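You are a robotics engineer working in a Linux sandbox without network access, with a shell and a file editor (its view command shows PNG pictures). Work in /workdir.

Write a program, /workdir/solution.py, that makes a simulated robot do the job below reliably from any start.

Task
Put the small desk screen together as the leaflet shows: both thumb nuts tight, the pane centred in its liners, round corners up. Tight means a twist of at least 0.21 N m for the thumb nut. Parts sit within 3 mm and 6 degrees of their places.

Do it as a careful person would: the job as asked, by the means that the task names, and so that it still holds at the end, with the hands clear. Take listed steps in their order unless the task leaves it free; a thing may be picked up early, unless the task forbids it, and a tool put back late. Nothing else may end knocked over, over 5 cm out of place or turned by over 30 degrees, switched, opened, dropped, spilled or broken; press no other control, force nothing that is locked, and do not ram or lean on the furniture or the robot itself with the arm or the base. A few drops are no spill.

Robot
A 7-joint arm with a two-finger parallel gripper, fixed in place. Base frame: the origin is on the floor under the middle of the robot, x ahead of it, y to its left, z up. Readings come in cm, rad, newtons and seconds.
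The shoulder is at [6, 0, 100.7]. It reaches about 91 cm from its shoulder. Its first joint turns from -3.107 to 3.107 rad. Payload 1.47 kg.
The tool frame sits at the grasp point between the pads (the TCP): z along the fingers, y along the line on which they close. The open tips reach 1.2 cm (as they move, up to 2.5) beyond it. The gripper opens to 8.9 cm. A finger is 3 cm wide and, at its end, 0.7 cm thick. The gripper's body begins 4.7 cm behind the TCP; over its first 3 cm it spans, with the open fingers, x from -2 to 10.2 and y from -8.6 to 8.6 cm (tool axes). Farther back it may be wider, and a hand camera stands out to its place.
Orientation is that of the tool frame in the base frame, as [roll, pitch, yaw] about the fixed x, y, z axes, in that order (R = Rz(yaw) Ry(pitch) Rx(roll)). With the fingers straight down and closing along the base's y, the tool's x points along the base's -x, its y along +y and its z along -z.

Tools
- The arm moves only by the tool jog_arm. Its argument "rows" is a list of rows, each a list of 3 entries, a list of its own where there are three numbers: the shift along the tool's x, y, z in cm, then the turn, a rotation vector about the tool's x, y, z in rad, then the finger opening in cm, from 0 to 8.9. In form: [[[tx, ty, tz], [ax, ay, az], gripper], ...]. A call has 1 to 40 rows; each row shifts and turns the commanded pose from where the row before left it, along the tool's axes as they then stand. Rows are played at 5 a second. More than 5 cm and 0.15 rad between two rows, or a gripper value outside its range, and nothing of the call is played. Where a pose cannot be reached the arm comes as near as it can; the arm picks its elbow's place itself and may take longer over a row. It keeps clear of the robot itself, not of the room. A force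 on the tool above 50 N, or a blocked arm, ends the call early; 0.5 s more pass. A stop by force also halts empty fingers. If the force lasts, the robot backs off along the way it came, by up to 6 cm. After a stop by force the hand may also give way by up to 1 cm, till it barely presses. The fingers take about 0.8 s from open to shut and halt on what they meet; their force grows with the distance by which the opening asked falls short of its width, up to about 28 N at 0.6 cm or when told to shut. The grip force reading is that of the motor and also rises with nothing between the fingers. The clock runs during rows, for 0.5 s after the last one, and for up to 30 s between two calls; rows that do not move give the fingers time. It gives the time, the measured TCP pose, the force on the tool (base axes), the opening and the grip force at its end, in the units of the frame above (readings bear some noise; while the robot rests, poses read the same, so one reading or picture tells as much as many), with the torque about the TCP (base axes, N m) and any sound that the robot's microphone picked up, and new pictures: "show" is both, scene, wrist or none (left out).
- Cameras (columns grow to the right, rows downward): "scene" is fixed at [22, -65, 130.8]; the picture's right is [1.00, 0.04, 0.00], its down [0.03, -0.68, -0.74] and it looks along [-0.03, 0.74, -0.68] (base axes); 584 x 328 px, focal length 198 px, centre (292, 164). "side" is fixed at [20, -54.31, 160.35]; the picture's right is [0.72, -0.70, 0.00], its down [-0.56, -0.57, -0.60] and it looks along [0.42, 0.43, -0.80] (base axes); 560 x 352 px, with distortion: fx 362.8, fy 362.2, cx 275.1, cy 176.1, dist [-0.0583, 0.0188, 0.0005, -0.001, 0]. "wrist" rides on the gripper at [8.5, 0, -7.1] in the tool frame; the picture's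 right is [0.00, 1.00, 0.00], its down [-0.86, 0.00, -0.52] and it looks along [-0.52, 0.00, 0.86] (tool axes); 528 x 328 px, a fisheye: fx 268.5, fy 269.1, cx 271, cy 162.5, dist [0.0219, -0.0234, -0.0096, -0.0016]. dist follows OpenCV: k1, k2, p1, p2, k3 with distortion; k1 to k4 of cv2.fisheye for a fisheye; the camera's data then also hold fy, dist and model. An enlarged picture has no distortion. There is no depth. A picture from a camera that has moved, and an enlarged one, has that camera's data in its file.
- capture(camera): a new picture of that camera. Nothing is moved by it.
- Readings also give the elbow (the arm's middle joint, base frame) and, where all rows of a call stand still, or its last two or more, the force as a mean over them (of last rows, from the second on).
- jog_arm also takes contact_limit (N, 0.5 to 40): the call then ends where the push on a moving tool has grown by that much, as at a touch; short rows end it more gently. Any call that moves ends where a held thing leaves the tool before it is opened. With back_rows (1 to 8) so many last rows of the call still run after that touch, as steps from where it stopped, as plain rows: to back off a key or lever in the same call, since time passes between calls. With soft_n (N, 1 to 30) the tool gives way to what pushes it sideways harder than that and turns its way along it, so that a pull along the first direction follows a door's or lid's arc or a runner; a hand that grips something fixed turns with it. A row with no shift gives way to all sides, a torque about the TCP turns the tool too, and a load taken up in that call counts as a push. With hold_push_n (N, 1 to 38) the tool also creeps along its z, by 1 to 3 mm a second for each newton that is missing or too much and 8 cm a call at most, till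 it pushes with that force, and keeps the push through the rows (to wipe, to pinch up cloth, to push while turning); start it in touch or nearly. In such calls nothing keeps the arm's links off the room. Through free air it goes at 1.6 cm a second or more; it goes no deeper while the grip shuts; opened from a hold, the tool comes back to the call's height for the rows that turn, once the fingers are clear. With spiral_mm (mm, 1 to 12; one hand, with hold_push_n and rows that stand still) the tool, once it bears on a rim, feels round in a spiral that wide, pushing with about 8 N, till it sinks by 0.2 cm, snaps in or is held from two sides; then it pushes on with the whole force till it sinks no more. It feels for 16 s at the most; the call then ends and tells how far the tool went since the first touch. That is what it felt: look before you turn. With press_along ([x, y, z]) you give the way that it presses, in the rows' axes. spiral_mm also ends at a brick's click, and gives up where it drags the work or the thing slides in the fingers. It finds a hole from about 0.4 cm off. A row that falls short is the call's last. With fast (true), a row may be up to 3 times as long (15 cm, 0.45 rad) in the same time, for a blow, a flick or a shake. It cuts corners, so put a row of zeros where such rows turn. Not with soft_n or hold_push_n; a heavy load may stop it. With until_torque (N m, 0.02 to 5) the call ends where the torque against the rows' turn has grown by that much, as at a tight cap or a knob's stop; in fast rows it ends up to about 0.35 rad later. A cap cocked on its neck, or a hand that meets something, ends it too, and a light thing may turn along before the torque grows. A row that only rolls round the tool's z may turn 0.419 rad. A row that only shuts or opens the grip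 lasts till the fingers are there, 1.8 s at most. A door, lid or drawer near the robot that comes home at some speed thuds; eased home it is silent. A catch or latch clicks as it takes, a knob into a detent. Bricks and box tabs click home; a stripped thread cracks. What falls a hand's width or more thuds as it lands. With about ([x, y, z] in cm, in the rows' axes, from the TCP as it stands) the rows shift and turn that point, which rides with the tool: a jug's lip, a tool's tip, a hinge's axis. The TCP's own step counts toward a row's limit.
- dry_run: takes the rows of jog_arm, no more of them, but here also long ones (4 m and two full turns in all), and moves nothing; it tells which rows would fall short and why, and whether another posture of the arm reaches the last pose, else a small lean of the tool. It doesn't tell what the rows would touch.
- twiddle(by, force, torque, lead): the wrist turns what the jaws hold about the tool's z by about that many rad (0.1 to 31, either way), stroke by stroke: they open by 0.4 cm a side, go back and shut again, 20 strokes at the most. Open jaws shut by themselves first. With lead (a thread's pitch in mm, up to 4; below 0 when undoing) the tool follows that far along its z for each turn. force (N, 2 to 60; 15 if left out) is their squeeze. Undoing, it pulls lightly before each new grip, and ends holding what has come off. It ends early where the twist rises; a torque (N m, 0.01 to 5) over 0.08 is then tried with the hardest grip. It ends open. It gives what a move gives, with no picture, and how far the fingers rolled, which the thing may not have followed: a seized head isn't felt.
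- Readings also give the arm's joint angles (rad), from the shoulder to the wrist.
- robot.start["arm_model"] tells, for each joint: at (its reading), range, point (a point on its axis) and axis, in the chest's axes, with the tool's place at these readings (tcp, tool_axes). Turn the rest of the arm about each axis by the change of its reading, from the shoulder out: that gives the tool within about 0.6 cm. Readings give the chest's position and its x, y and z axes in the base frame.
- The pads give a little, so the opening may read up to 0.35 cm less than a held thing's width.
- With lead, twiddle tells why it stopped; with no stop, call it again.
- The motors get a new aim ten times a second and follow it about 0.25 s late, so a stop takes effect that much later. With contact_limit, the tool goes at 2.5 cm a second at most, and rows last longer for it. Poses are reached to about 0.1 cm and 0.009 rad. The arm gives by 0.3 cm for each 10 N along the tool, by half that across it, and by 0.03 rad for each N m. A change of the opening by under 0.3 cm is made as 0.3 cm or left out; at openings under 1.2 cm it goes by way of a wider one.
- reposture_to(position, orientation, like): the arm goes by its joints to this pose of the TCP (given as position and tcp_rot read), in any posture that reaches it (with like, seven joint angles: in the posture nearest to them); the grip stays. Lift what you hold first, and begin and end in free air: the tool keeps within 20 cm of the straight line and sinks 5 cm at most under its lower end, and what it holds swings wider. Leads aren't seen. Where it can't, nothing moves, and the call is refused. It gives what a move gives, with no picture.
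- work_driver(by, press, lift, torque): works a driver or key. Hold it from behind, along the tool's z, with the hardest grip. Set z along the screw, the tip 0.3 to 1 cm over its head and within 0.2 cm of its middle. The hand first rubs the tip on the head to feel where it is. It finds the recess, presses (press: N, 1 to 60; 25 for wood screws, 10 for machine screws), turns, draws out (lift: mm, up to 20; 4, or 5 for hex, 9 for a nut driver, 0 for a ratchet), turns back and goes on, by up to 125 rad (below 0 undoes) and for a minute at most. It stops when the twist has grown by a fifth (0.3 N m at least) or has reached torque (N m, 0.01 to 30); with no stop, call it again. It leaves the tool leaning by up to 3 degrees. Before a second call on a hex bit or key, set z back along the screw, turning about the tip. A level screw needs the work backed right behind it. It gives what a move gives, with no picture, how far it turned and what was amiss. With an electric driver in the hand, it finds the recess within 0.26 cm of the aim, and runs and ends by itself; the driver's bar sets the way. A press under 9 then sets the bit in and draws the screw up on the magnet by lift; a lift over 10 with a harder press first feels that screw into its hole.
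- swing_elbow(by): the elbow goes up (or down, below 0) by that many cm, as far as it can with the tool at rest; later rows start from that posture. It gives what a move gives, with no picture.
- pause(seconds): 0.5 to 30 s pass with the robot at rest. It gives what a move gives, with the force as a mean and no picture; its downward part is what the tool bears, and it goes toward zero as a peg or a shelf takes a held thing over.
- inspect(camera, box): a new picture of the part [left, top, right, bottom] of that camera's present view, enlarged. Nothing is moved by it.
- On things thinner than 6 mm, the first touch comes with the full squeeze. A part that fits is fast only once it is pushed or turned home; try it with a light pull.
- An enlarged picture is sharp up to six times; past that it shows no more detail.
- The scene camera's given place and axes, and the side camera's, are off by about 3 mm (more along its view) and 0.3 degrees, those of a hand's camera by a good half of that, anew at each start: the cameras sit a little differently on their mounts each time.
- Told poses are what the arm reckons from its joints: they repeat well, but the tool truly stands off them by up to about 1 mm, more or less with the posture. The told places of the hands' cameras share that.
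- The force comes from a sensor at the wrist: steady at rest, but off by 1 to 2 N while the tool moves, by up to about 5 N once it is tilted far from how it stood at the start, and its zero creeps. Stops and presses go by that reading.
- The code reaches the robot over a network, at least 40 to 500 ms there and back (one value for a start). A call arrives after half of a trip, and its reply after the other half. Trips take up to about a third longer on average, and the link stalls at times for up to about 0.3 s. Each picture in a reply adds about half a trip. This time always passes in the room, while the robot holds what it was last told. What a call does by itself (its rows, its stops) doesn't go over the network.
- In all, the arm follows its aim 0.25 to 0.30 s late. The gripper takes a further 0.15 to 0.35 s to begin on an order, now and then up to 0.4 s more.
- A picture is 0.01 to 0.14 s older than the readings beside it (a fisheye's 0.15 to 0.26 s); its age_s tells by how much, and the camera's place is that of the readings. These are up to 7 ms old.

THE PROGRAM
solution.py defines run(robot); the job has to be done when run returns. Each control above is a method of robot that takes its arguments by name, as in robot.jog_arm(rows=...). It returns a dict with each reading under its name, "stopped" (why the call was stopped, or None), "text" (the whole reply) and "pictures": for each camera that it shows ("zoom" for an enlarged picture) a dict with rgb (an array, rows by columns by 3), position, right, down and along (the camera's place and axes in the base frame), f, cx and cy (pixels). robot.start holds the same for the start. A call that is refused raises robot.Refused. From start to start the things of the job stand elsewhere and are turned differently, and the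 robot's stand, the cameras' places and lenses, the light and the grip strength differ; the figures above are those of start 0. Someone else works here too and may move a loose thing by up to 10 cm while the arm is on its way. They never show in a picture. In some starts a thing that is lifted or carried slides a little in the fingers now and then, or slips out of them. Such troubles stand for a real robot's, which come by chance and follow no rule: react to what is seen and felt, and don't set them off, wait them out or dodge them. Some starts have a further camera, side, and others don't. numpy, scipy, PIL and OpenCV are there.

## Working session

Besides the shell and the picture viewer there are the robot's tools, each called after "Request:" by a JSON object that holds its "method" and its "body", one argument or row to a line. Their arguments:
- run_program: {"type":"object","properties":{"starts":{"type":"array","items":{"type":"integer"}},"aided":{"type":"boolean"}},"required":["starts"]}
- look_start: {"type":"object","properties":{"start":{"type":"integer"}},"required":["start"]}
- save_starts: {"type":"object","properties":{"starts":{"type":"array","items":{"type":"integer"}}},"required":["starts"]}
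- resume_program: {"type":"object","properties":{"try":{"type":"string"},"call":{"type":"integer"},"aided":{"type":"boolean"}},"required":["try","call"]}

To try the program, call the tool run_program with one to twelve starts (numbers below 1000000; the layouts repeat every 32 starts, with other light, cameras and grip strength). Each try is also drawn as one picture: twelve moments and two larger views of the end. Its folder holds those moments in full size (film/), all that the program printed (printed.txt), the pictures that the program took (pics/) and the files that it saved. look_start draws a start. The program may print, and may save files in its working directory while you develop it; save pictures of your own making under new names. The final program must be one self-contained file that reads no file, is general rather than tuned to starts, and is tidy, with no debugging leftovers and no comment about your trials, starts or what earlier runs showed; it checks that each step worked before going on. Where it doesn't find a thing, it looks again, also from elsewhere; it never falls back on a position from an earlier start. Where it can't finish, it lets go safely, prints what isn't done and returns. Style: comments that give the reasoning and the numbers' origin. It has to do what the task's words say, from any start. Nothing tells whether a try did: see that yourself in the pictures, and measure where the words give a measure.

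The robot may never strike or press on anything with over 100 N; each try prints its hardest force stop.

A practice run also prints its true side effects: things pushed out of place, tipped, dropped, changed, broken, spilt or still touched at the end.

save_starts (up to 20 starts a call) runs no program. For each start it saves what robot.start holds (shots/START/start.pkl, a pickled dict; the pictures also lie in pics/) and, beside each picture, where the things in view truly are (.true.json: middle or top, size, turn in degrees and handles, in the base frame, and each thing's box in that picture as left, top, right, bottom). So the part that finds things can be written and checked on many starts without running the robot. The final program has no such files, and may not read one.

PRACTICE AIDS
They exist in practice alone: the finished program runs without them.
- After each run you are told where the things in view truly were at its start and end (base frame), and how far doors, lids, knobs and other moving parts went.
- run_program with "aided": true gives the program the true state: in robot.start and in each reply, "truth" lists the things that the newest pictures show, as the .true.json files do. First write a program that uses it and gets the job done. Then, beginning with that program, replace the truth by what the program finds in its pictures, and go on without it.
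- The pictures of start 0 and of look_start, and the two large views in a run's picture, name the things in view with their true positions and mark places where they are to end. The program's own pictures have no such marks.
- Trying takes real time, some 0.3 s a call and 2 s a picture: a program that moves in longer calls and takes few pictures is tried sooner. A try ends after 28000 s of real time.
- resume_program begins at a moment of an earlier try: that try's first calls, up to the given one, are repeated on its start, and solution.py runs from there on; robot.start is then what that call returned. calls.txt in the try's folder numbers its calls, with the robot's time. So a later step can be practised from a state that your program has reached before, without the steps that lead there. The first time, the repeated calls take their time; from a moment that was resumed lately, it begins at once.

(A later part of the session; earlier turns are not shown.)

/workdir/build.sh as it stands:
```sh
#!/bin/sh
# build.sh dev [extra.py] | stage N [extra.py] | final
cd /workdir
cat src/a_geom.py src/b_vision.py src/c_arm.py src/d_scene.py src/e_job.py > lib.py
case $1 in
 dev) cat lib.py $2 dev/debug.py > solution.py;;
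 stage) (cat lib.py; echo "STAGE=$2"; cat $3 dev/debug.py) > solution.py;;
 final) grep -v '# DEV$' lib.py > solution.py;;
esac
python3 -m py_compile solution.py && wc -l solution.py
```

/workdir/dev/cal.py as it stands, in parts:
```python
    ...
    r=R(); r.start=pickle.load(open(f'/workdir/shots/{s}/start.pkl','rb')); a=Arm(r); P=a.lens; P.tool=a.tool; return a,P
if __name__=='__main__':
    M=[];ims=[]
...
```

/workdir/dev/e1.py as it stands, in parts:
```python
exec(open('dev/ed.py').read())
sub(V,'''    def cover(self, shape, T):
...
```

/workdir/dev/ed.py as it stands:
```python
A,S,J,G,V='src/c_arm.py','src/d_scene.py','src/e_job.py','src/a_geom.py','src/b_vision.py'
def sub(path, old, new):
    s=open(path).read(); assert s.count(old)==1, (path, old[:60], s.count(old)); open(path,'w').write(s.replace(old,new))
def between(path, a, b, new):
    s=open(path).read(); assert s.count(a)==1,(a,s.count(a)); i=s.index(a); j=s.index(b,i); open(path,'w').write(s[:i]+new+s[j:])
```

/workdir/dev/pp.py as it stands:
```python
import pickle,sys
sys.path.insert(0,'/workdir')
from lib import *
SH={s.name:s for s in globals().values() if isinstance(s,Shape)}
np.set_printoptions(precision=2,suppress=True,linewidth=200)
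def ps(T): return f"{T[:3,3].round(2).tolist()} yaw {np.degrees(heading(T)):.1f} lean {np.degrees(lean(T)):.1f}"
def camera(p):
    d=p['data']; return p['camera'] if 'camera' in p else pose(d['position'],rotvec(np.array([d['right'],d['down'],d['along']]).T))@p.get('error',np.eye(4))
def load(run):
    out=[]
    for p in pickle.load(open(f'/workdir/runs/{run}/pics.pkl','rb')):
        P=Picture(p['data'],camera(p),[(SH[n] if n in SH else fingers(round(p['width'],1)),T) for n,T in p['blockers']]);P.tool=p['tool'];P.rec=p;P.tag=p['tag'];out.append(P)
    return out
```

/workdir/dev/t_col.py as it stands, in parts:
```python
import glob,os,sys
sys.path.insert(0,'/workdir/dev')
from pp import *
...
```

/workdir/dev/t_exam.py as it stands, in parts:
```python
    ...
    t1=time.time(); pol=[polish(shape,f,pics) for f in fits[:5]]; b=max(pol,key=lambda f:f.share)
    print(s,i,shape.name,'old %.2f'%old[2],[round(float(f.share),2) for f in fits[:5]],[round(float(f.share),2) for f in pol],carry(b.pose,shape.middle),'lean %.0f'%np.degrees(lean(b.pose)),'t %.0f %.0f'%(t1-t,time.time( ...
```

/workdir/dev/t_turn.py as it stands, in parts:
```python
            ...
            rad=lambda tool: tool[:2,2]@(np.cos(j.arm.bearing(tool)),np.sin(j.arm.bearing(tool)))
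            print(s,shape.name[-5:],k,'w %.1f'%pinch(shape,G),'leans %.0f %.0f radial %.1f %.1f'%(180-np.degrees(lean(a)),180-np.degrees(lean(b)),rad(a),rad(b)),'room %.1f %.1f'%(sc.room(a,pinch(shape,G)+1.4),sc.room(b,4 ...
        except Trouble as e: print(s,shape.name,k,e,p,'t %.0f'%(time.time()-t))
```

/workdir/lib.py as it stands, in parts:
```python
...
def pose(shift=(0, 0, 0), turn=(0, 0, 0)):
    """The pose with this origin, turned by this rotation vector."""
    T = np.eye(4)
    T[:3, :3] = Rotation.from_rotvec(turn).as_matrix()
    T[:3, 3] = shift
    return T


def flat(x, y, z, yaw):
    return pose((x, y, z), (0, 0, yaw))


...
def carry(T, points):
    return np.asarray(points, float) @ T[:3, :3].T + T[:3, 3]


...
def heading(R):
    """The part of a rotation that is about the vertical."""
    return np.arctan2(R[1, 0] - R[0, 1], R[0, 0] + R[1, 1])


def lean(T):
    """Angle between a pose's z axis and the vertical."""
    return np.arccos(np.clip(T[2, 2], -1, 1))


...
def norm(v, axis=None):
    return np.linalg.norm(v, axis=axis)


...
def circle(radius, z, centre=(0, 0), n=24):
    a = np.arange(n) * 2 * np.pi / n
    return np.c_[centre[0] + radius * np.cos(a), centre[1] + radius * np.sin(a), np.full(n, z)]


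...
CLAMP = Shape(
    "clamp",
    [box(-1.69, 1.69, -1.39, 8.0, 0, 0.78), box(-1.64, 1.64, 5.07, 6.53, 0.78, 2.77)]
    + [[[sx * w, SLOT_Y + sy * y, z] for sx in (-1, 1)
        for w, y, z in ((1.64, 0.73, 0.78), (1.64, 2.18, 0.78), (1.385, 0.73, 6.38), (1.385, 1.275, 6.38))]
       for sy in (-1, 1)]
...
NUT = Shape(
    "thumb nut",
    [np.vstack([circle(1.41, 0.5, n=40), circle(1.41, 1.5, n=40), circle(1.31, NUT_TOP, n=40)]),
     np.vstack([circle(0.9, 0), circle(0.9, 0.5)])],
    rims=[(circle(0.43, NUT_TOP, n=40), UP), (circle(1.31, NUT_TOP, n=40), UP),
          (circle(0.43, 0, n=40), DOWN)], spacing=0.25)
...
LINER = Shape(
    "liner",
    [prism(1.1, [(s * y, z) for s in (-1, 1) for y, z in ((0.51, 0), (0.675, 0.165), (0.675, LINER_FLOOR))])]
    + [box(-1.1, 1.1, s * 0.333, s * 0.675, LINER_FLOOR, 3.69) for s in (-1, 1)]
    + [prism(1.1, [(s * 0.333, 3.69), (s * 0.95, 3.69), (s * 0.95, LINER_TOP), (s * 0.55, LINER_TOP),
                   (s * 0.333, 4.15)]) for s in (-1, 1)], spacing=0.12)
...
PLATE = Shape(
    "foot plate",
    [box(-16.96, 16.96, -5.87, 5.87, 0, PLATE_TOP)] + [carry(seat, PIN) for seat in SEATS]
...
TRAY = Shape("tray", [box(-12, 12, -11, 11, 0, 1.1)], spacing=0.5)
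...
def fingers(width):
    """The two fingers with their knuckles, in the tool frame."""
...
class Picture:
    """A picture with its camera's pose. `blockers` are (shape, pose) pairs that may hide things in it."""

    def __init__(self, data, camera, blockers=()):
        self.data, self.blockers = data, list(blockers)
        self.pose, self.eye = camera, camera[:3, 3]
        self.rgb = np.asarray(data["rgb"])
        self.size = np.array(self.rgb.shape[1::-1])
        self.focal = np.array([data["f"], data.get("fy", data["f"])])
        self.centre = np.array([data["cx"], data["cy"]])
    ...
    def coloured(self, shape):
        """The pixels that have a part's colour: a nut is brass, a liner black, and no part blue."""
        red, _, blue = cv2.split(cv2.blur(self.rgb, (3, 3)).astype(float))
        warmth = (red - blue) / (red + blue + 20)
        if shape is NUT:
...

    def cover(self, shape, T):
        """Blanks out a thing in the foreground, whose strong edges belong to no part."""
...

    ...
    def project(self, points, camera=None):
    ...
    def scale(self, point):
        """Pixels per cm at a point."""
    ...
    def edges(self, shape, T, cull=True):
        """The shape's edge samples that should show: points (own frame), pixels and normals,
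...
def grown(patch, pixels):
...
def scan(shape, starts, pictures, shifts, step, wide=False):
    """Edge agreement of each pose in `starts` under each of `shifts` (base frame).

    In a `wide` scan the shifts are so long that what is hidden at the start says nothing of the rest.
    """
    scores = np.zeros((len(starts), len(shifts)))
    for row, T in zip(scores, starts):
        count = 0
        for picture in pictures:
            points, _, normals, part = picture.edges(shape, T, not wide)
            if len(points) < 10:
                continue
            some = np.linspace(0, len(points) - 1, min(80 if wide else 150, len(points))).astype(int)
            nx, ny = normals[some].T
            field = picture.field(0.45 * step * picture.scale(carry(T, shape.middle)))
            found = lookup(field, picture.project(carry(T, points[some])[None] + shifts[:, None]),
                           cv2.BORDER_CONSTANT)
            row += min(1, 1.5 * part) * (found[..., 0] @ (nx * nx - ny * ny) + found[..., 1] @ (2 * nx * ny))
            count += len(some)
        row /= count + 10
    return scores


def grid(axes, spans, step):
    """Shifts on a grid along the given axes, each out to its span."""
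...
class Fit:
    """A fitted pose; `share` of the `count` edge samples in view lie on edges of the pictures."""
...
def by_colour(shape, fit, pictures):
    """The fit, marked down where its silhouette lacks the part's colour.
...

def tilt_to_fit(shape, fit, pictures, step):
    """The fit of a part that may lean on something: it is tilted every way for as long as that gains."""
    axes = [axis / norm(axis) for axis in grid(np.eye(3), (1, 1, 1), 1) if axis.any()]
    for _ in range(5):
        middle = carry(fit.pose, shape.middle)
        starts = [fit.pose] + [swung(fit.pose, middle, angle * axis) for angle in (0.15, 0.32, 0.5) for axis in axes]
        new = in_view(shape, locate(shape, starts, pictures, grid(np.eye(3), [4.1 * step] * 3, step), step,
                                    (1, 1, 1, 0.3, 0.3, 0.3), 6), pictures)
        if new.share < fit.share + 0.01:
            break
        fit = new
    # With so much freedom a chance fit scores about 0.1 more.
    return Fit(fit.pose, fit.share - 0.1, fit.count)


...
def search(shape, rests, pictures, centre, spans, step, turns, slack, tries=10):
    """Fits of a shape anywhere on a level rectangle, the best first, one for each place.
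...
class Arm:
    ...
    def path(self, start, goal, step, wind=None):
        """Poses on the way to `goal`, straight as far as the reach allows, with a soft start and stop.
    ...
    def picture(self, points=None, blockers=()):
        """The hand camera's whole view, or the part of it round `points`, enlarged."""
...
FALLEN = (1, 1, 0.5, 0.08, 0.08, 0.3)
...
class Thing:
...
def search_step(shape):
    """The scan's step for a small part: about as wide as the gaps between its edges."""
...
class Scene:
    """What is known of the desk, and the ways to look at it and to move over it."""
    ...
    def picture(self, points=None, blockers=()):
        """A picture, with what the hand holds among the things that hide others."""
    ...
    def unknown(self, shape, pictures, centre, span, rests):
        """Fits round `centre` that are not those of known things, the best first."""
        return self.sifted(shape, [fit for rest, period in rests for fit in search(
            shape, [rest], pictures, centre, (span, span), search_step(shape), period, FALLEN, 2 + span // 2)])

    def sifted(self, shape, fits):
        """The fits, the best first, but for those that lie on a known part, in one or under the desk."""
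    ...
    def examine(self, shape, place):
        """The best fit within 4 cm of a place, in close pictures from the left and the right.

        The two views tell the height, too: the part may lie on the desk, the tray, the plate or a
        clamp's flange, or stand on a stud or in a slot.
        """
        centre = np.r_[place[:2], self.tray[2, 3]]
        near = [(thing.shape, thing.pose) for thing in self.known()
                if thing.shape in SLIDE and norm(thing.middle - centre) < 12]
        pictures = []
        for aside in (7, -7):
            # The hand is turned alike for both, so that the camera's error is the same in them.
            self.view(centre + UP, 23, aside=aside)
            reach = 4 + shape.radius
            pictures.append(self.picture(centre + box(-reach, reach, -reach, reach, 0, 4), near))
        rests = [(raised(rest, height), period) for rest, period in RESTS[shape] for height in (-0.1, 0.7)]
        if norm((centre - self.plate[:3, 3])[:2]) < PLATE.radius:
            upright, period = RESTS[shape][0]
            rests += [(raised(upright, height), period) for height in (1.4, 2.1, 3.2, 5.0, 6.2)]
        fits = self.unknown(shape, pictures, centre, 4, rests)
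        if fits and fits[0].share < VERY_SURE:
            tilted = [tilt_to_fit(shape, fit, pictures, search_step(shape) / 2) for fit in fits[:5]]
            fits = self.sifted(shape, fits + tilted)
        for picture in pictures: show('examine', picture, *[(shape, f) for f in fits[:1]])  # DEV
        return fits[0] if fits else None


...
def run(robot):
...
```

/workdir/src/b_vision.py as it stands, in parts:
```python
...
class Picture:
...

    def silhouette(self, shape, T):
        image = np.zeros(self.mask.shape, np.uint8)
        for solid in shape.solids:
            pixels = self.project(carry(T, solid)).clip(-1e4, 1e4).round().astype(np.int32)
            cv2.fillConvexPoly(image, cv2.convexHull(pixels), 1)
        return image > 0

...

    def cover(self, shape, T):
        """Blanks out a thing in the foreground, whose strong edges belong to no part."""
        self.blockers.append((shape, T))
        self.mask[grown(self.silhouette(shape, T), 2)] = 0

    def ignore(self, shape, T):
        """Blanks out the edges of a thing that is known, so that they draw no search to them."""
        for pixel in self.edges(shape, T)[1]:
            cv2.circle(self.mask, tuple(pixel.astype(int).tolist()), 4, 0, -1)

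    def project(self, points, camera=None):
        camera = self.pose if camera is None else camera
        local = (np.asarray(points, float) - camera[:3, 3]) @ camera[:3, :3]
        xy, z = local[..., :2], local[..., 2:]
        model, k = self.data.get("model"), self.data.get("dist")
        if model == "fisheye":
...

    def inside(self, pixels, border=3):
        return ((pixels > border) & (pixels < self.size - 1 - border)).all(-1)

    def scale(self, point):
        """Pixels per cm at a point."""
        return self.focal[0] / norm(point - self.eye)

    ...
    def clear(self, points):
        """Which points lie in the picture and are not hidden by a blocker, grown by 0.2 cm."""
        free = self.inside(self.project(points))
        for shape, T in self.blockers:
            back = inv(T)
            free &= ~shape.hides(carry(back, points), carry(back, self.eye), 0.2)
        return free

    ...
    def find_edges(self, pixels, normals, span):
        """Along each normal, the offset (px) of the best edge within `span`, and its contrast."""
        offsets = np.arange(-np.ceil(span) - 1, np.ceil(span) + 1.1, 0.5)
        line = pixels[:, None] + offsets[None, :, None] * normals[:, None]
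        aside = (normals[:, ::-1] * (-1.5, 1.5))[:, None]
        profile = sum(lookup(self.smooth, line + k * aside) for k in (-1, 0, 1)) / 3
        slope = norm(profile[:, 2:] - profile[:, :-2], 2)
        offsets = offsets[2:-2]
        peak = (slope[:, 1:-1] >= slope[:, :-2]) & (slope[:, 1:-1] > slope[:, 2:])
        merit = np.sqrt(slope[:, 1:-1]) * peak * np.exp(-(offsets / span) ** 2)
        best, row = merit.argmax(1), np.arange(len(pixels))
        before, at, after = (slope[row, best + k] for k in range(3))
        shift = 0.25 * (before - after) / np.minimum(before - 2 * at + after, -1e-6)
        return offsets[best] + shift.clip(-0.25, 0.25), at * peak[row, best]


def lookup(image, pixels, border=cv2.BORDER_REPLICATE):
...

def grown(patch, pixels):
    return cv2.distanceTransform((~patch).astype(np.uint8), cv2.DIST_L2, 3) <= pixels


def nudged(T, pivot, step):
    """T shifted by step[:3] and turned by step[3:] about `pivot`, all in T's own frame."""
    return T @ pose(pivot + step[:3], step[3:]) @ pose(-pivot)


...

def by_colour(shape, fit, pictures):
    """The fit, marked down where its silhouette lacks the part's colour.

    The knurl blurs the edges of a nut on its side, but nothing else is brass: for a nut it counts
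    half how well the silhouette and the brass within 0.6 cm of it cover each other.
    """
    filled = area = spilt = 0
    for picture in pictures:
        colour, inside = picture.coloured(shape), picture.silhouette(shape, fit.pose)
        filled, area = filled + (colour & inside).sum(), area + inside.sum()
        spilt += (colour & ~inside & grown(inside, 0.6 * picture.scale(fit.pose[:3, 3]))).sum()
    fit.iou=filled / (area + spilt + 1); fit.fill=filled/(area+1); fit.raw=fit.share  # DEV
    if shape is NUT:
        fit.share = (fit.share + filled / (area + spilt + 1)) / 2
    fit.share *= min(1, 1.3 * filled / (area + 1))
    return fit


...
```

```bash
cd /workdir && cat > dev/e2.py <<'E'
exec(open('dev/ed.py').read())
sub(S,'''        return self.sifted(shape, [fit for rest, period in rests for fit in search(
            shape, [rest], pictures, centre, (span, span), search_step(shape), period, FALLEN, 2 + span // 2)])
''','''        for picture in pictures:
            picture.mask[~grown(picture.coloured(shape), 4)] = 0
        return self.sifted(shape, [by_colour(shape, fit, pictures) for rest, period in rests for fit in search(
            shape, [rest], pictures, centre, (span, span), search_step(shape), period, FALLEN, 2 + span // 2)])
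''')
sub(S,'''            tilted = [tilt_to_fit(shape, fit, pictures, search_step(shape) / 2) for fit in fits[:5]]
            fits = self.sifted(shape, fits + tilted)
''','''            tilted = [tilt_to_fit(shape, fit.pose, pictures, search_step(shape) / 2) for fit in fits[:5]]
            fits = self.sifted(shape, fits + [by_colour(shape, fit, pictures) for fit in tilted])
''')
sub(V,'''def tilt_to_fit(shape, fit, pictures, step):
    """The fit of a part that may lean on something: it is tilted every way for as long as that gains."""
    axes = [axis / norm(axis) for axis in grid(np.eye(3), (1, 1, 1), 1) if axis.any()]
''','''def tilt_to_fit(shape, T, pictures, step):
    """The fit of a part that may lean on something: it is tilted every way for as long as that gains."""
    fit = Fit(T, 0.0, 0)
    axes = [axis / norm(axis) for axis in grid(np.eye(3), (1, 1, 1), 1) if axis.any()]
''')
E
python3 dev/e2.py; ./build.sh dev
cat > dev/t_ex2.py <<'E'
import sys,time; sys.path.insert(0,'/workdir/dev')
from pp import *
import lib
lib.show=lambda *a:None
SH['liner']=LINER
def ray(P):
    d=P.pose[:3,:3]@np.r_[(P.size/2-P.centre)/P.focal,1]; return d/norm(d)
def case(run,i,centre=None):
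    pk=pickle.load(open(f'/workdir/runs/{run}/pics.pkl','rb')); out=[]
    for p in pk[i:i+2]:
        P=Picture(p['data'],camera(p),[(SH[n],T) for n,T in p['blockers'] if n!='fingers']); P.cover(fingers(round(p['width'],1)),p['tool']); out.append(P)
    A=sum(np.eye(3)-np.outer(d,d) for d in [ray(P) for P in out]); b=sum((np.eye(3)-np.outer(ray(P),ray(P)))@P.eye for P in out)
    c=np.linalg.solve(A,b)
    if centre is not None: c[:2]=centre
    sc=Scene(None); sc.plate=[q for q in pk[:i] if q['tag']=='foot plate'][-1]['fits'][0][1]
    t=[q for q in pk[:i] if q['tag']=='tray'][-1]['fits'][0][1]; sc.tray=flat(*t[:2,3],sc.plate[2,3]+0.2,heading(t))
    sc.loose=[Thing(s,T) for s,T in out[0].blockers[:-1]]
    sc.view=lambda *a,**k:None; it=iter(out); sc.picture=lambda *a,**k:next(it)
    return sc,SH[pk[i]['fits'][0][0]],out,c,pk[i]['fits'][0]
def overlay(pic,shape,T,text):
    im=pic.tone.clip(0,255).astype(np.uint8).copy()
    for u in pic.edges(shape,T)[1]: cv2.circle(im,(int(u[0]*16),int(u[1]*16)),14,(255,0,0),-1,cv2.LINE_AA,4)
    u=pic.project(carry(T,shape.middle)); h=int(1.7*shape.radius*pic.scale(T[:3,3])); im=np.pad(im,((600,600),(600,600),(0,0)))
    u=u.clip(-300,800).astype(int)+600; im=cv2.resize(im[u[1]-h:u[1]+h,u[0]-h:u[0]+h],(200,200),interpolation=cv2.INTER_AREA)
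    cv2.putText(im,text,(3,194),0,.45,(255,0,255),1); return im
if __name__=='__main__':
  ims=[]
  for a in sys.argv[2:]:
    run,i,*c=a.split(':'); run=run.replace('_','_start'); t=time.time()
    sc,shape,pics,c,old=case(run,int(i),[float(v) for v in c] or None)
    f=sc.examine(shape,c)
    if not f: print(a,'none'); continue
    print(a,shape.name,'old %.2f'%old[2],'new %.2f raw %.2f iou %.2f fill %.2f'%(f.share,f.raw,f.iou,f.fill),carry(f.pose,shape.middle),'lean %.0f'%np.degrees(lean(f.pose)),'t %.0f'%(time.time()-t),flush=True)
    ims+=[overlay(p,shape,f.pose,'%s %.2f'%(a[:10],f.share)) for p in pics]
  while len(ims)%8: ims.append(ims[0]*0)
  cv2.imwrite(sys.argv[1],np.vstack([np.hstack(ims[i:i+8]) for i in range(0,len(ims),8)])[:,:,::-1])
E
grep -c examine runs/020_*/log.txt | tr '\n' ' '
python3 dev/t_ex2.py b1.png 026_6:17 026_6:27 026_6:30 026_6:37 026_6:47 026_6:58 026_9:16 026_9:18 026_9:22 026_9:36 026_2:16 026_2:18 > o1.txt 2>&1 &
python3 dev/t_ex2.py b2.png 026_2:26 026_2:39 026_7:16 020_11:13 020_11:16 020_11:19 020_6:14 020_6:17 020_1:18 020_13:14 020_17:17 020_12:13 > o2.txt 2>&1; wait; cat o1.txt o2.txt; python3 -c "
import cv2,numpy as np; cv2.imwrite('a.png',np.vstack([cv2.imread('b1.png'),cv2.imread('b2.png')]))"
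```

```text
1874 solution.py
runs/020_start0/log.txt:18 runs/020_start1/log.txt:66 runs/020_start11/log.txt:174 runs/020_start12/log.txt:22 runs/020_start13/log.txt:60 runs/020_start17/log.txt:20 runs/020_start2/log.txt:78 runs/020_start4/log.txt:18 runs/020_start5/log.txt:4 runs/020_start6/log.txt:18 runs/020_start7/log.txt:4 runs/020_start9/log.txt:6 026_6:17 thumb nut old 0.75 new 0.82 raw 0.86 iou 0.79 fill 0.80 [46.01  7.51 76.8 ] lean 93 t 8
026_6:27 thumb nut old 0.65 new 0.89 raw 0.87 iou 0.90 fill 0.91 [46.    7.45 76.79] lean 93 t 2
026_6:30 thumb nut old 0.71 new 0.84 raw 0.95 iou 0.75 fill 0.76 [46.02  7.41 76.91] lean 93 t 2
026_6:37 thumb nut old 0.61 new 0.89 raw 0.87 iou 0.91 fill 0.92 [45.97  7.55 76.81] lean 92 t 2
026_6:47 thumb nut old 0.56 new 0.54 raw 0.56 iou 0.66 fill 0.68 [46.02  7.56 76.87] lean 180 t 18
026_6:58 thumb nut old 0.56 new 0.94 raw 0.94 iou 0.93 fill 0.95 [46.04  7.47 76.75] lean 90 t 2
026_9:16 thumb nut old 0.93 new 0.94 raw 0.93 iou 0.95 fill 0.95 [62.47 -1.42 75.77] lean 180 t 3
026_9:18 thumb nut old 0.59 new 0.91 raw 0.89 iou 0.94 fill 0.95 [54.72  1.67 76.44] lean 90 t 2
026_9:22 none
026_9:36 thumb nut old 0.72 new 0.02 raw 0.43 iou 0.07 fill 0.07 [ 84.96 -10.26  76.68] lean 89 t 13
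026_2:16 liner old 0.75 new 0.75 raw 0.75 iou 0.62 fill 0.99 [58.81  4.14 76.62] lean 86 t 21
026_2:18 liner old 0.73 new 0.73 raw 0.73 iou 0.94 fill 0.95 [47.71 11.05 77.26] lean 0 t 18
026_2:26 liner old 0.87 new 0.86 raw 0.86 iou 0.63 fill 0.98 [57.73 20.89 76.24] lean 86 t 7
026_2:39 liner old 0.54 new 0.54 raw 0.54 iou 0.59 fill 0.89 [53.15 18.69 76.57] lean 87 t 23
026_7:16 liner old 0.85 new 0.86 raw 0.86 iou 0.45 fill 1.00 [57.82  1.68 77.73] lean 4 t 9
020_11:13 thumb nut old 0.62 new 0.86 raw 0.86 iou 0.87 fill 0.88 [57.38  9.58 76.39] lean 93 t 3
020_11:16 thumb nut old 0.58 new 0.86 raw 0.86 iou 0.85 fill 0.87 [57.45  9.59 76.42] lean 90 t 2
020_11:19 thumb nut old 0.57 new 0.02 raw 0.54 iou 0.06 fill 0.06 [58.57  9.16 75.53] lean 45 t 11
020_6:14 thumb nut old 0.72 new 0.06 raw 0.35 iou 0.16 fill 0.19 [50.84  5.03 77.6 ] lean 92 t 6
020_6:17 thumb nut old 0.53 new 0.00 raw 0.00 iou 0.00 fill 0.00 [ 44.85 -11.03  76.12] lean 1 t 6
020_1:18 clamp old 0.67 new 0.79 raw 0.79 iou 0.65 fill 1.00 [67.81 -4.06 78.17] lean 75 t 33
020_13:14 clamp old 0.69 new 0.81 raw 0.81 iou 0.77 fill 0.99 [62.3  12.44 79.01] lean 11 t 28
020_17:17 clamp old 0.50 new 0.81 raw 0.81 iou 0.65 fill 1.00 [60.41 23.56 77.46] lean 93 t 22
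020_12:13 liner old 0.70 new 0.79 raw 0.79 iou 0.87 fill 0.98 [67.28  7.34 76.64] lean 67 t 19
```

View /workdir/a.png

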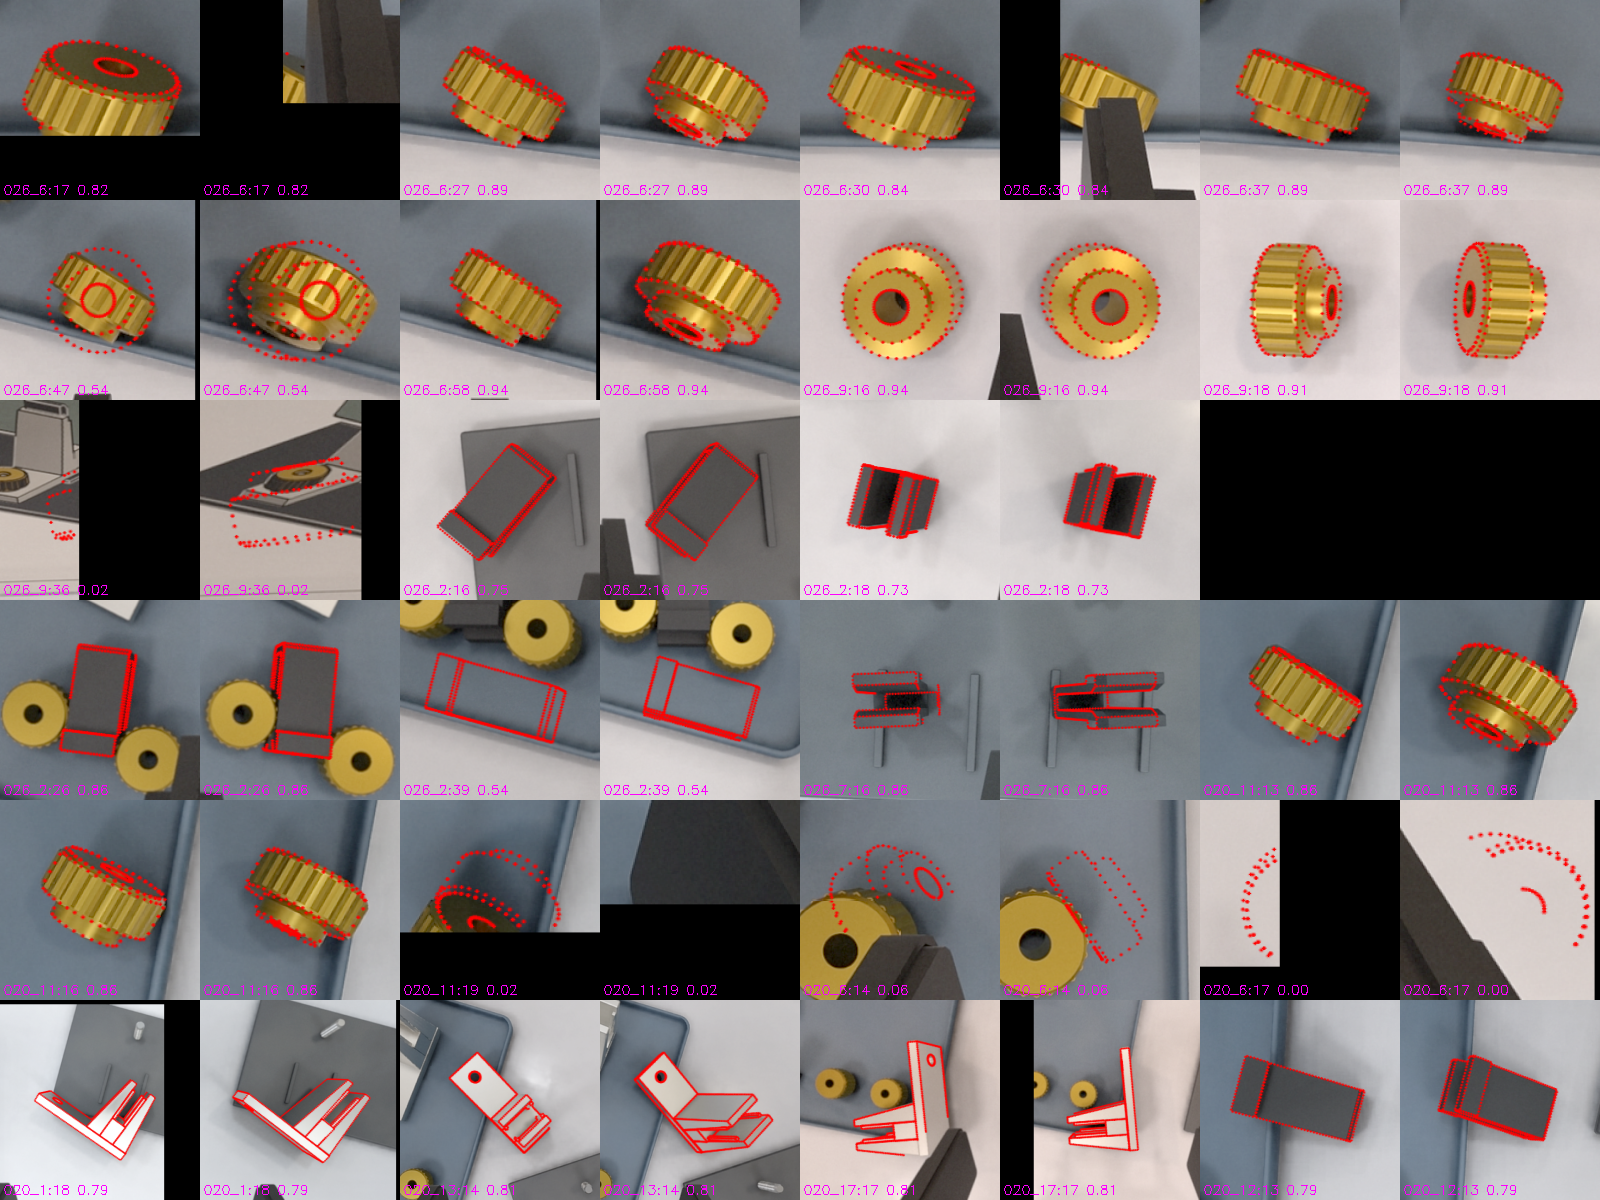

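```bash
cd /workdir && cat > dev/t_col2.py <<'E'
import glob,os,sys
sys.path.insert(0,'/workdir/dev')
from pp import *
for d in sorted(glob.glob('/workdir/runs/024_*')+glob.glob('/workdir/runs/022_*')):
    P=load(os.path.basename(d)); row=os.path.basename(d)[-8:]+' '
    p=next(p for p in P if p.tag=='liner'); t=[q for q in P if q.tag=='tray'][1].rec['fits'][0][1]
    red,_,blue=cv2.split(cv2.blur(p.rgb,(3,3)).astype(float)); w=(red-blue)/(red+blue+20)
    t=t.copy(); t[2,3]=75
    m=~grown(~p.silhouette(TRAY,t),12)
    for tag,shape in (('liner',LINER),('clamp',CLAMP),('thumb nut',NUT)):
        q=next(q for q in P if q.tag==tag); s=p.silhouette(shape,q.rec['fits'][0][1])|p.silhouette(shape,q.rec['fits'][1][1]); m&=~grown(s,4)
        s=~grown(~s,2); row+=f'{tag} {np.percentile(w[s],[10,50])} r{np.percentile(red[s],90):.0f} '
    print(row,'tray',np.percentile(w[m],[50,90]),'r',np.percentile(red[m],[10,50]))
E
python3 dev/t_col2.py
```

```text
_start15 liner [-0.04  0.  ] r51 clamp [0.02 0.03] r205 thumb nut [0.46 0.59] r156  tray [-0.12 -0.11] r [57. 72.]
_start16 liner [-0.06 -0.02] r42 clamp [-0.01  0.01] r203 thumb nut [0.41 0.6 ] r138  tray [-0.16 -0.15] r [50. 64.]
_start21 liner [-0.07 -0.03] r44 clamp [-0.01  0.  ] r212 thumb nut [0.4  0.58] r142  tray [-0.16 -0.15] r [56. 68.]
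_start28 liner [-0.06 -0.01] r37 clamp [0.01 0.02] r188 thumb nut [0.46 0.59] r126  tray [-0.15 -0.14] r [48. 59.]
2_start8 liner [-0.08 -0.04] r42 clamp [-0.03 -0.  ] r196 thumb nut [0.43 0.59] r134  tray [-0.17 -0.16] r [50. 62.]
2_start9 liner [0.   0.03] r44 clamp [0.05 0.06] r211 thumb nut [0.5  0.62] r154  tray [-0.1  -0.09] r [56. 67.]
_start15 liner [-0.04  0.  ] r50 clamp [0.02 0.03] r204 thumb nut [0.46 0.59] r158  tray [-0.12 -0.11] r [59. 73.]
_start35 liner [-0.09 -0.04] r47 clamp [-0.02 -0.01] r219 thumb nut [0.39 0.57] r149  tray [-0.17 -0.16] r [59. 70.]
_start40 liner [-0.12 -0.08] r53 clamp [-0.06 -0.05] r207 thumb nut [0.37 0.54] r155  tray [-0.2  -0.19] r [60. 74.]
_start41 liner [-0.12 -0.07] r54 clamp [-0.04 -0.03] r219 thumb nut [0.4  0.54] r158  tray [-0.19 -0.18] r [65. 77.]
_start44 liner [-0.09 -0.04] r60 clamp [-0.03 -0.  ] r250 thumb nut [0.41 0.55] r194  tray [-0.17 -0.16] r [78. 91.]
_start46 liner [-0.03  0.02] r36 clamp [0.03 0.05] r175 thumb nut [0.49 0.62] r125  tray [-0.11 -0.1 ] r [45. 55.]
_start49 liner [-0.1  -0.05] r41 clamp [-0.01  0.  ] r217 thumb nut [0.42 0.57] r139  tray [-0.17 -0.16] r [52. 65.]
_start50 liner [-0.07 -0.03] r42 clamp [-0.01  0.01] r208 thumb nut [0.45 0.57] r146  tray [-0.16 -0.15] r [56. 67.]
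_start52 liner [-0.04  0.  ] r38 clamp [0.02 0.03] r175 thumb nut [0.47 0.61] r133  tray [-0.12 -0.11] r [46. 58.]
_start53 liner [-0.04  0.  ] r49 clamp [0.02 0.04] r221 thumb nut [0.47 0.59] r149  tray [-0.12 -0.11] r [58. 73.]
_start54 liner [0.   0.04] r55 clamp [0.03 0.05] r239 thumb nut [0.48 0.61] r177  tray [-0.09 -0.08] r [69. 85.]
_start57 liner [-0.01  0.03] r40 clamp [0.04 0.05] r186 thumb nut [0.51 0.63] r132  tray [-0.1  -0.09] r [48. 61.]
```

```bash
cd /workdir && cat > dev/e3.py <<'E'
exec(open('dev/ed.py').read())
between(V,'    def silhouette(self','    def ignore(self','''    def cover(self, shape, T):
        """Blanks out a thing in the foreground, whose strong edges belong to no part."""
        self.blockers.append((shape, T))
        for solid in shape.solids:
            hull = cv2.convexHull(self.project(carry(T, solid)).clip(-1e4, 1e4).astype(np.int32))
            cv2.fillConvexPoly(self.mask, hull, 0)
            cv2.polylines(self.mask, [hull], True, 0, 5)

    def keep_to(self, shape):
        """Blanks out what lacks a part's colour. A nut is brass and a liner dark; a clamp is as pale as the desk."""
        red, _, blue = cv2.split(cv2.blur(self.rgb, (3, 3)).astype(float))
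        colour = {NUT: red > 1.7 * blue + 7, LINER: red < 120, CLAMP: red >= 0}[shape]
        self.mask &= cv2.dilate(colour.astype(np.uint8), np.ones((11, 11)))

''')
between(V,'def grown(','def nudged(','')
between(V,'def by_colour(','def tilt_to_fit(','')
sub(V,'''        """Which points lie in the picture and are not hidden by a blocker, grown by 0.2 cm."""
        free = self.inside(self.project(points))
''','''        """Which points lie in the picture, neither blanked out nor hidden by a blocker, grown by 0.2 cm."""
        pixels = self.project(points)
        free = ((pixels > 3) & (pixels < self.size - 4)).all(1)
        free[free] = self.mask[tuple(pixels[free, ::-1].astype(int).T)]
''')
between(V,'    def inside(self','    def scale(','')
sub(S,'''            picture.mask[~grown(picture.coloured(shape), 4)] = 0
        return self.sifted(shape, [by_colour(shape, fit, pictures) for rest,''','''            picture.keep_to(shape)
        return self.sifted(shape, [fit for rest,''')
sub(S,"fits + [by_colour(shape, fit, pictures) for fit in tilted])","fits + tilted)")
E
python3 dev/e3.py; grep -n "\.inside(" src/*.py; ./build.sh dev
sed -i "s/'new %.2f raw %.2f iou %.2f fill %.2f'%(f.share,f.raw,f.iou,f.fill)/'new %.2f'%f.share/" dev/t_ex2.py
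python3 dev/t_ex2.py b1.png 026_6:17 026_6:27 026_6:30 026_6:37 026_6:47 026_6:58 026_9:16 026_9:18 026_9:22 026_9:36 026_2:16 026_2:18 > o1.txt 2>&1 &
python3 dev/t_ex2.py b2.png 026_2:26 026_2:39 026_7:16 020_11:13 020_11:16 020_11:19 020_6:14 020_6:17 020_1:18 020_13:14 020_17:17 020_12:13 > o2.txt 2>&1; wait; cat o1.txt o2.txt
```

```text
1845 solution.py
026_6:17 thumb nut old 0.75 new 0.54 [47.45  6.15 78.05] lean 109 t 7
026_6:27 thumb nut old 0.65 new 0.88 [46.    7.45 76.78] lean 93 t 2
026_6:30 thumb nut old 0.71 new 0.96 [46.03  7.41 76.92] lean 93 t 2
026_6:37 thumb nut old 0.61 new 0.86 [45.97  7.55 76.8 ] lean 92 t 2
026_6:47 thumb nut old 0.56 new 0.93 [46.    7.55 76.84] lean 90 t 2
026_6:58 thumb nut old 0.56 new 0.92 [46.04  7.47 76.75] lean 90 t 2
026_9:16 thumb nut old 0.93 new 0.93 [62.47 -1.42 75.77] lean 180 t 3
026_9:18 thumb nut old 0.59 new 0.89 [54.72  1.67 76.45] lean 90 t 2
026_9:22 none
026_9:36 thumb nut old 0.72 new 0.47 [86.69 -7.78 77.5 ] lean 85 t 3
026_2:16 liner old 0.75 new 0.78 [63.09  1.88 83.57] lean 4 t 14
026_2:18 liner old 0.73 new 0.73 [47.71 11.05 77.26] lean 0 t 16
026_2:26 liner old 0.87 new 0.86 [57.73 20.89 76.24] lean 86 t 7
026_2:39 liner old 0.54 new 0.59 [53.22 15.49 76.55] lean 89 t 21
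026_7:16 liner old 0.85 new 0.86 [57.82  1.68 77.73] lean 4 t 8
020_11:13 thumb nut old 0.62 new 0.87 [57.38  9.58 76.38] lean 93 t 2
020_11:16 thumb nut old 0.58 new 0.85 [57.44  9.59 76.41] lean 90 t 2
020_11:19 thumb nut old 0.57 new 0.13 [59.28  9.98 76.26] lean 86 t 5
020_6:14 thumb nut old 0.72 new 0.33 [51.1   5.26 77.47] lean 92 t 5
020_6:17 thumb nut old 0.53 new 0.00 [ 44.91 -11.08  76.17] lean 0 t 2
020_1:18 clamp old 0.67 new 0.79 [67.81 -4.05 78.18] lean 75 t 29
020_13:14 clamp old 0.69 new 0.81 [62.3  12.44 79.01] lean 11 t 27
020_17:17 clamp old 0.50 new 0.81 [60.41 23.56 77.46] lean 93 t 23
020_12:13 liner old 0.70 new 0.79 [67.28  7.34 76.64] lean 67 t 15
```

```bash
cd /workdir && cat > dev/e4.py <<'E'
exec(open('dev/ed.py').read())
sub(V,'''        """Which points lie in the picture, neither blanked out nor hidden by a blocker, grown by 0.2 cm."""
''','''        """Which points lie in the picture and are not hidden by a blocker, grown by 0.2 cm."""
''')
sub(V,'''        free[free] = self.mask[tuple(pixels[free, ::-1].astype(int).T)]
''','')
sub(V,'''        return offsets[best] + shift.clip(-0.25, 0.25), at * peak[row, best]
''','''        return offsets[best] + shift.clip(-0.25, 0.25), at * peak[row, best] * lookup(self.mask, pixels[None])[0]
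''')
E
python3 dev/e4.py; ./build.sh dev
python3 dev/t_ex2.py b1.png 026_6:17 026_6:27 026_6:30 026_6:37 026_6:47 026_6:58 026_9:16 026_9:18 026_9:22 026_9:36 026_2:16 026_2:18 > o1.txt 2>&1 &
python3 dev/t_ex2.py b2.png 026_2:26 026_2:39 026_7:16 020_11:13 020_11:16 020_11:19 020_6:14 020_6:17 020_1:18 020_13:14 020_17:17 020_12:13 > o2.txt 2>&1; wait; cat o1.txt o2.txt
```

```text
1844 solution.py
026_6:17 thumb nut old 0.75 new 0.57 [47.29  7.29 76.09] lean 50 t 10
026_6:27 thumb nut old 0.65 new 0.90 [46.    7.45 76.79] lean 93 t 2
026_6:30 thumb nut old 0.71 new 0.82 [46.03  7.42 76.91] lean 93 t 2
026_6:37 thumb nut old 0.61 new 0.86 [45.97  7.56 76.8 ] lean 92 t 2
026_6:47 thumb nut old 0.56 new 0.92 [46.    7.54 76.83] lean 90 t 2
026_6:58 thumb nut old 0.56 new 0.92 [46.04  7.47 76.76] lean 90 t 2
026_9:16 thumb nut old 0.93 new 0.93 [62.47 -1.42 75.77] lean 180 t 3
026_9:18 thumb nut old 0.59 new 0.89 [54.72  1.67 76.45] lean 90 t 2
026_9:22 none
026_9:36 thumb nut old 0.72 new 0.22 [86.51 -9.95 77.35] lean 92 t 8
026_2:16 liner old 0.75 new 0.75 [58.81  4.14 76.62] lean 86 t 21
026_2:18 liner old 0.73 new 0.73 [47.71 11.05 77.26] lean 0 t 18
026_2:26 liner old 0.87 new 0.86 [57.73 20.89 76.24] lean 86 t 7
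026_2:39 liner old 0.54 new 0.54 [53.22 15.85 76.45] lean 83 t 17
026_7:16 liner old 0.85 new 0.86 [57.82  1.68 77.73] lean 4 t 9
020_11:13 thumb nut old 0.62 new 0.85 [57.38  9.58 76.39] lean 93 t 2
020_11:16 thumb nut old 0.58 new 0.80 [57.45  9.59 76.41] lean 90 t 2
020_11:19 thumb nut old 0.57 new 0.43 [58.25  9.99 76.94] lean 91 t 13
020_6:14 thumb nut old 0.72 new 0.13 [50.97  5.18 77.55] lean 90 t 5
020_6:17 thumb nut old 0.53 new 0.00 [ 44.91 -11.08  76.17] lean 0 t 5
020_1:18 clamp old 0.67 new 0.79 [67.81 -4.05 78.18] lean 75 t 29
020_13:14 clamp old 0.69 new 0.81 [62.3  12.44 79.01] lean 11 t 28
020_17:17 clamp old 0.50 new 0.81 [60.41 23.56 77.46] lean 93 t 21
020_12:13 liner old 0.70 new 0.79 [67.28  7.34 76.64] lean 67 t 17
```

```bash
cd /workdir && cat > dev/t_last.py <<'E'
import sys,time; sys.path.insert(0,'/workdir/dev')
from pp import *
for run,i,j in (('026_start7',18,16),('026_start7',26,24),('026_start7',34,32),('026_start7',42,40),('026_start11',28,26),('026_start1',32,29),('026_start1',10,7),('026_start2',33,32)):
    P=load(run); p=P[i]; shape=SH[p.rec['fits'][0][0]] if p.rec['fits'][0][0]!='liner' else LINER
    T=min((f[1] for f in P[j].rec['fits']),key=lambda T:norm((T-p.rec['fits'][0][1])[:3,3])); T=flat(*T[:3,3],heading(T)); t=time.time()
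    f=tilt_to_fit(shape,T,[p],0.15)
    print(run,i,shape.name,ps(T),'->',ps(f.pose),carry(f.pose,shape.middle),round(f.share,2),round(time.time()-t,1))
E
python3 dev/t_last.py; grep -n "liner" runs/026_start7/printed.txt | head -5; ls runs/026_start7
```

```text
026_start7 18 liner [57.83, 1.49, 76.04] yaw 95.0 lean 0.0 -> [57.77, 2.2, 75.9] yaw 94.7 lean 10.8 [57.78  1.77 78.12] 0.78 0.9
026_start7 26 liner [57.82, 1.75, 75.51] yaw 94.8 lean 0.0 -> [57.8, 2.17, 75.9] yaw 94.8 lean 10.7 [57.82  1.75 78.12] 0.81 0.9
026_start7 34 liner [57.82, 1.75, 75.47] yaw 94.8 lean 0.0 -> [57.78, 2.17, 75.9] yaw 94.8 lean 10.8 [57.79  1.75 78.12] 0.81 0.9
026_start7 42 liner [57.83, 1.68, 75.46] yaw 95.1 lean 0.0 -> [57.78, 2.18, 75.92] yaw 94.7 lean 10.8 [57.79  1.75 78.13] 0.81 1.3
026_start11 28 thumb nut [58.46, 15.02, 75.49] yaw -0.0 lean 0.0 -> [58.51, 14.82, 75.65] yaw 16.0 lean 21.0 [58.72 15.01 76.4 ] 0.44 0.8
026_start1 32 clamp [74.45, 19.56, 75.34] yaw 63.5 lean 0.0 -> [74.48, 19.54, 75.49] yaw 62.8 lean 0.6 [71.51 21.06 78.65] 0.49 1.6
026_start1 10 clamp [64.55, 17.23, 75.39] yaw -94.1 lean 0.0 -> [64.52, 17.38, 78.37] yaw -118.2 lean 42.5 [68.6  15.28 78.49] 0.32 2.6
026_start2 33 liner [49.71, 12.82, 75.24] yaw 130.7 lean 0.0 -> [48.3, 11.52, 74.79] yaw 137.0 lean 7.2 [48.1  11.32 77.03] 0.39 2.0
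calls.txt
film
film.png
log.txt
o000_foot plate.jpg
o001_foot plate.jpg
o002_tray.jpg
o003_tray.jpg
o004_pane.jpg
o005_pane.jpg
o006_pane.jpg
o007_clamp.jpg
o008_thumb nut.jpg
o009_liner.jpg
o010_liner.jpg
o011_foot plate.jpg
o012_tray.jpg
o013_clamp.jpg
o014_thumb nut.jpg
o015_liner.jpg
o016_examine.jpg
o017_examine.jpg
o018_liner.jpg
o019_foot plate.jpg
o020_tray.jpg
o021_clamp.jpg
o022_thumb nut.jpg
o023_liner.jpg
o024_examine.jpg
o025_examine.jpg
o026_liner.jpg
o027_foot plate.jpg
o028_tray.jpg
o029_clamp.jpg
o030_thumb nut.jpg
o031_liner.jpg
o032_examine.jpg
o033_examine.jpg
o034_liner.jpg
o035_foot plate.jpg
o036_tray.jpg
o037_clamp.jpg
o038_thumb nut.jpg
o039_liner.jpg
o040_examine.jpg
o041_examine.jpg
o042_liner.jpg
o043_foot plate.jpg
o044_tray.jpg
o045_clamp.jpg
o046_thumb nut.jpg
o047_liner.jpg
o048_examine.jpg
o049_examine.jpg
o050_liner.jpg
o051_foot plate.jpg
o052_tray.jpg
o053_clamp.jpg
o054_thumb nut.jpg
o055_liner.jpg
o056_examine.jpg
o057_examine.jpg
o058_liner.jpg
o059_foot plate.jpg
o060_tray.jpg
o061_clamp.jpg
o062_thumb nut.jpg
o063_liner.jpg
o064_examine.jpg
o065_examine.jpg
o066_liner.jpg
o067_foot plate.jpg
o068_tray.jpg
o069_clamp.jpg
o070_thumb nut.jpg
o071_liner.jpg
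o072_examine.jpg
o073_examine.jpg
o074_liner.jpg
o075_foot plate.jpg
o076_tray.jpg
o077_clamp.jpg
o078_thumb nut.jpg
o079_liner.jpg
o080_examine.jpg
o081_examine.jpg
o082_liner.jpg
pics
pics.pkl
printed.txt
solution.py
```

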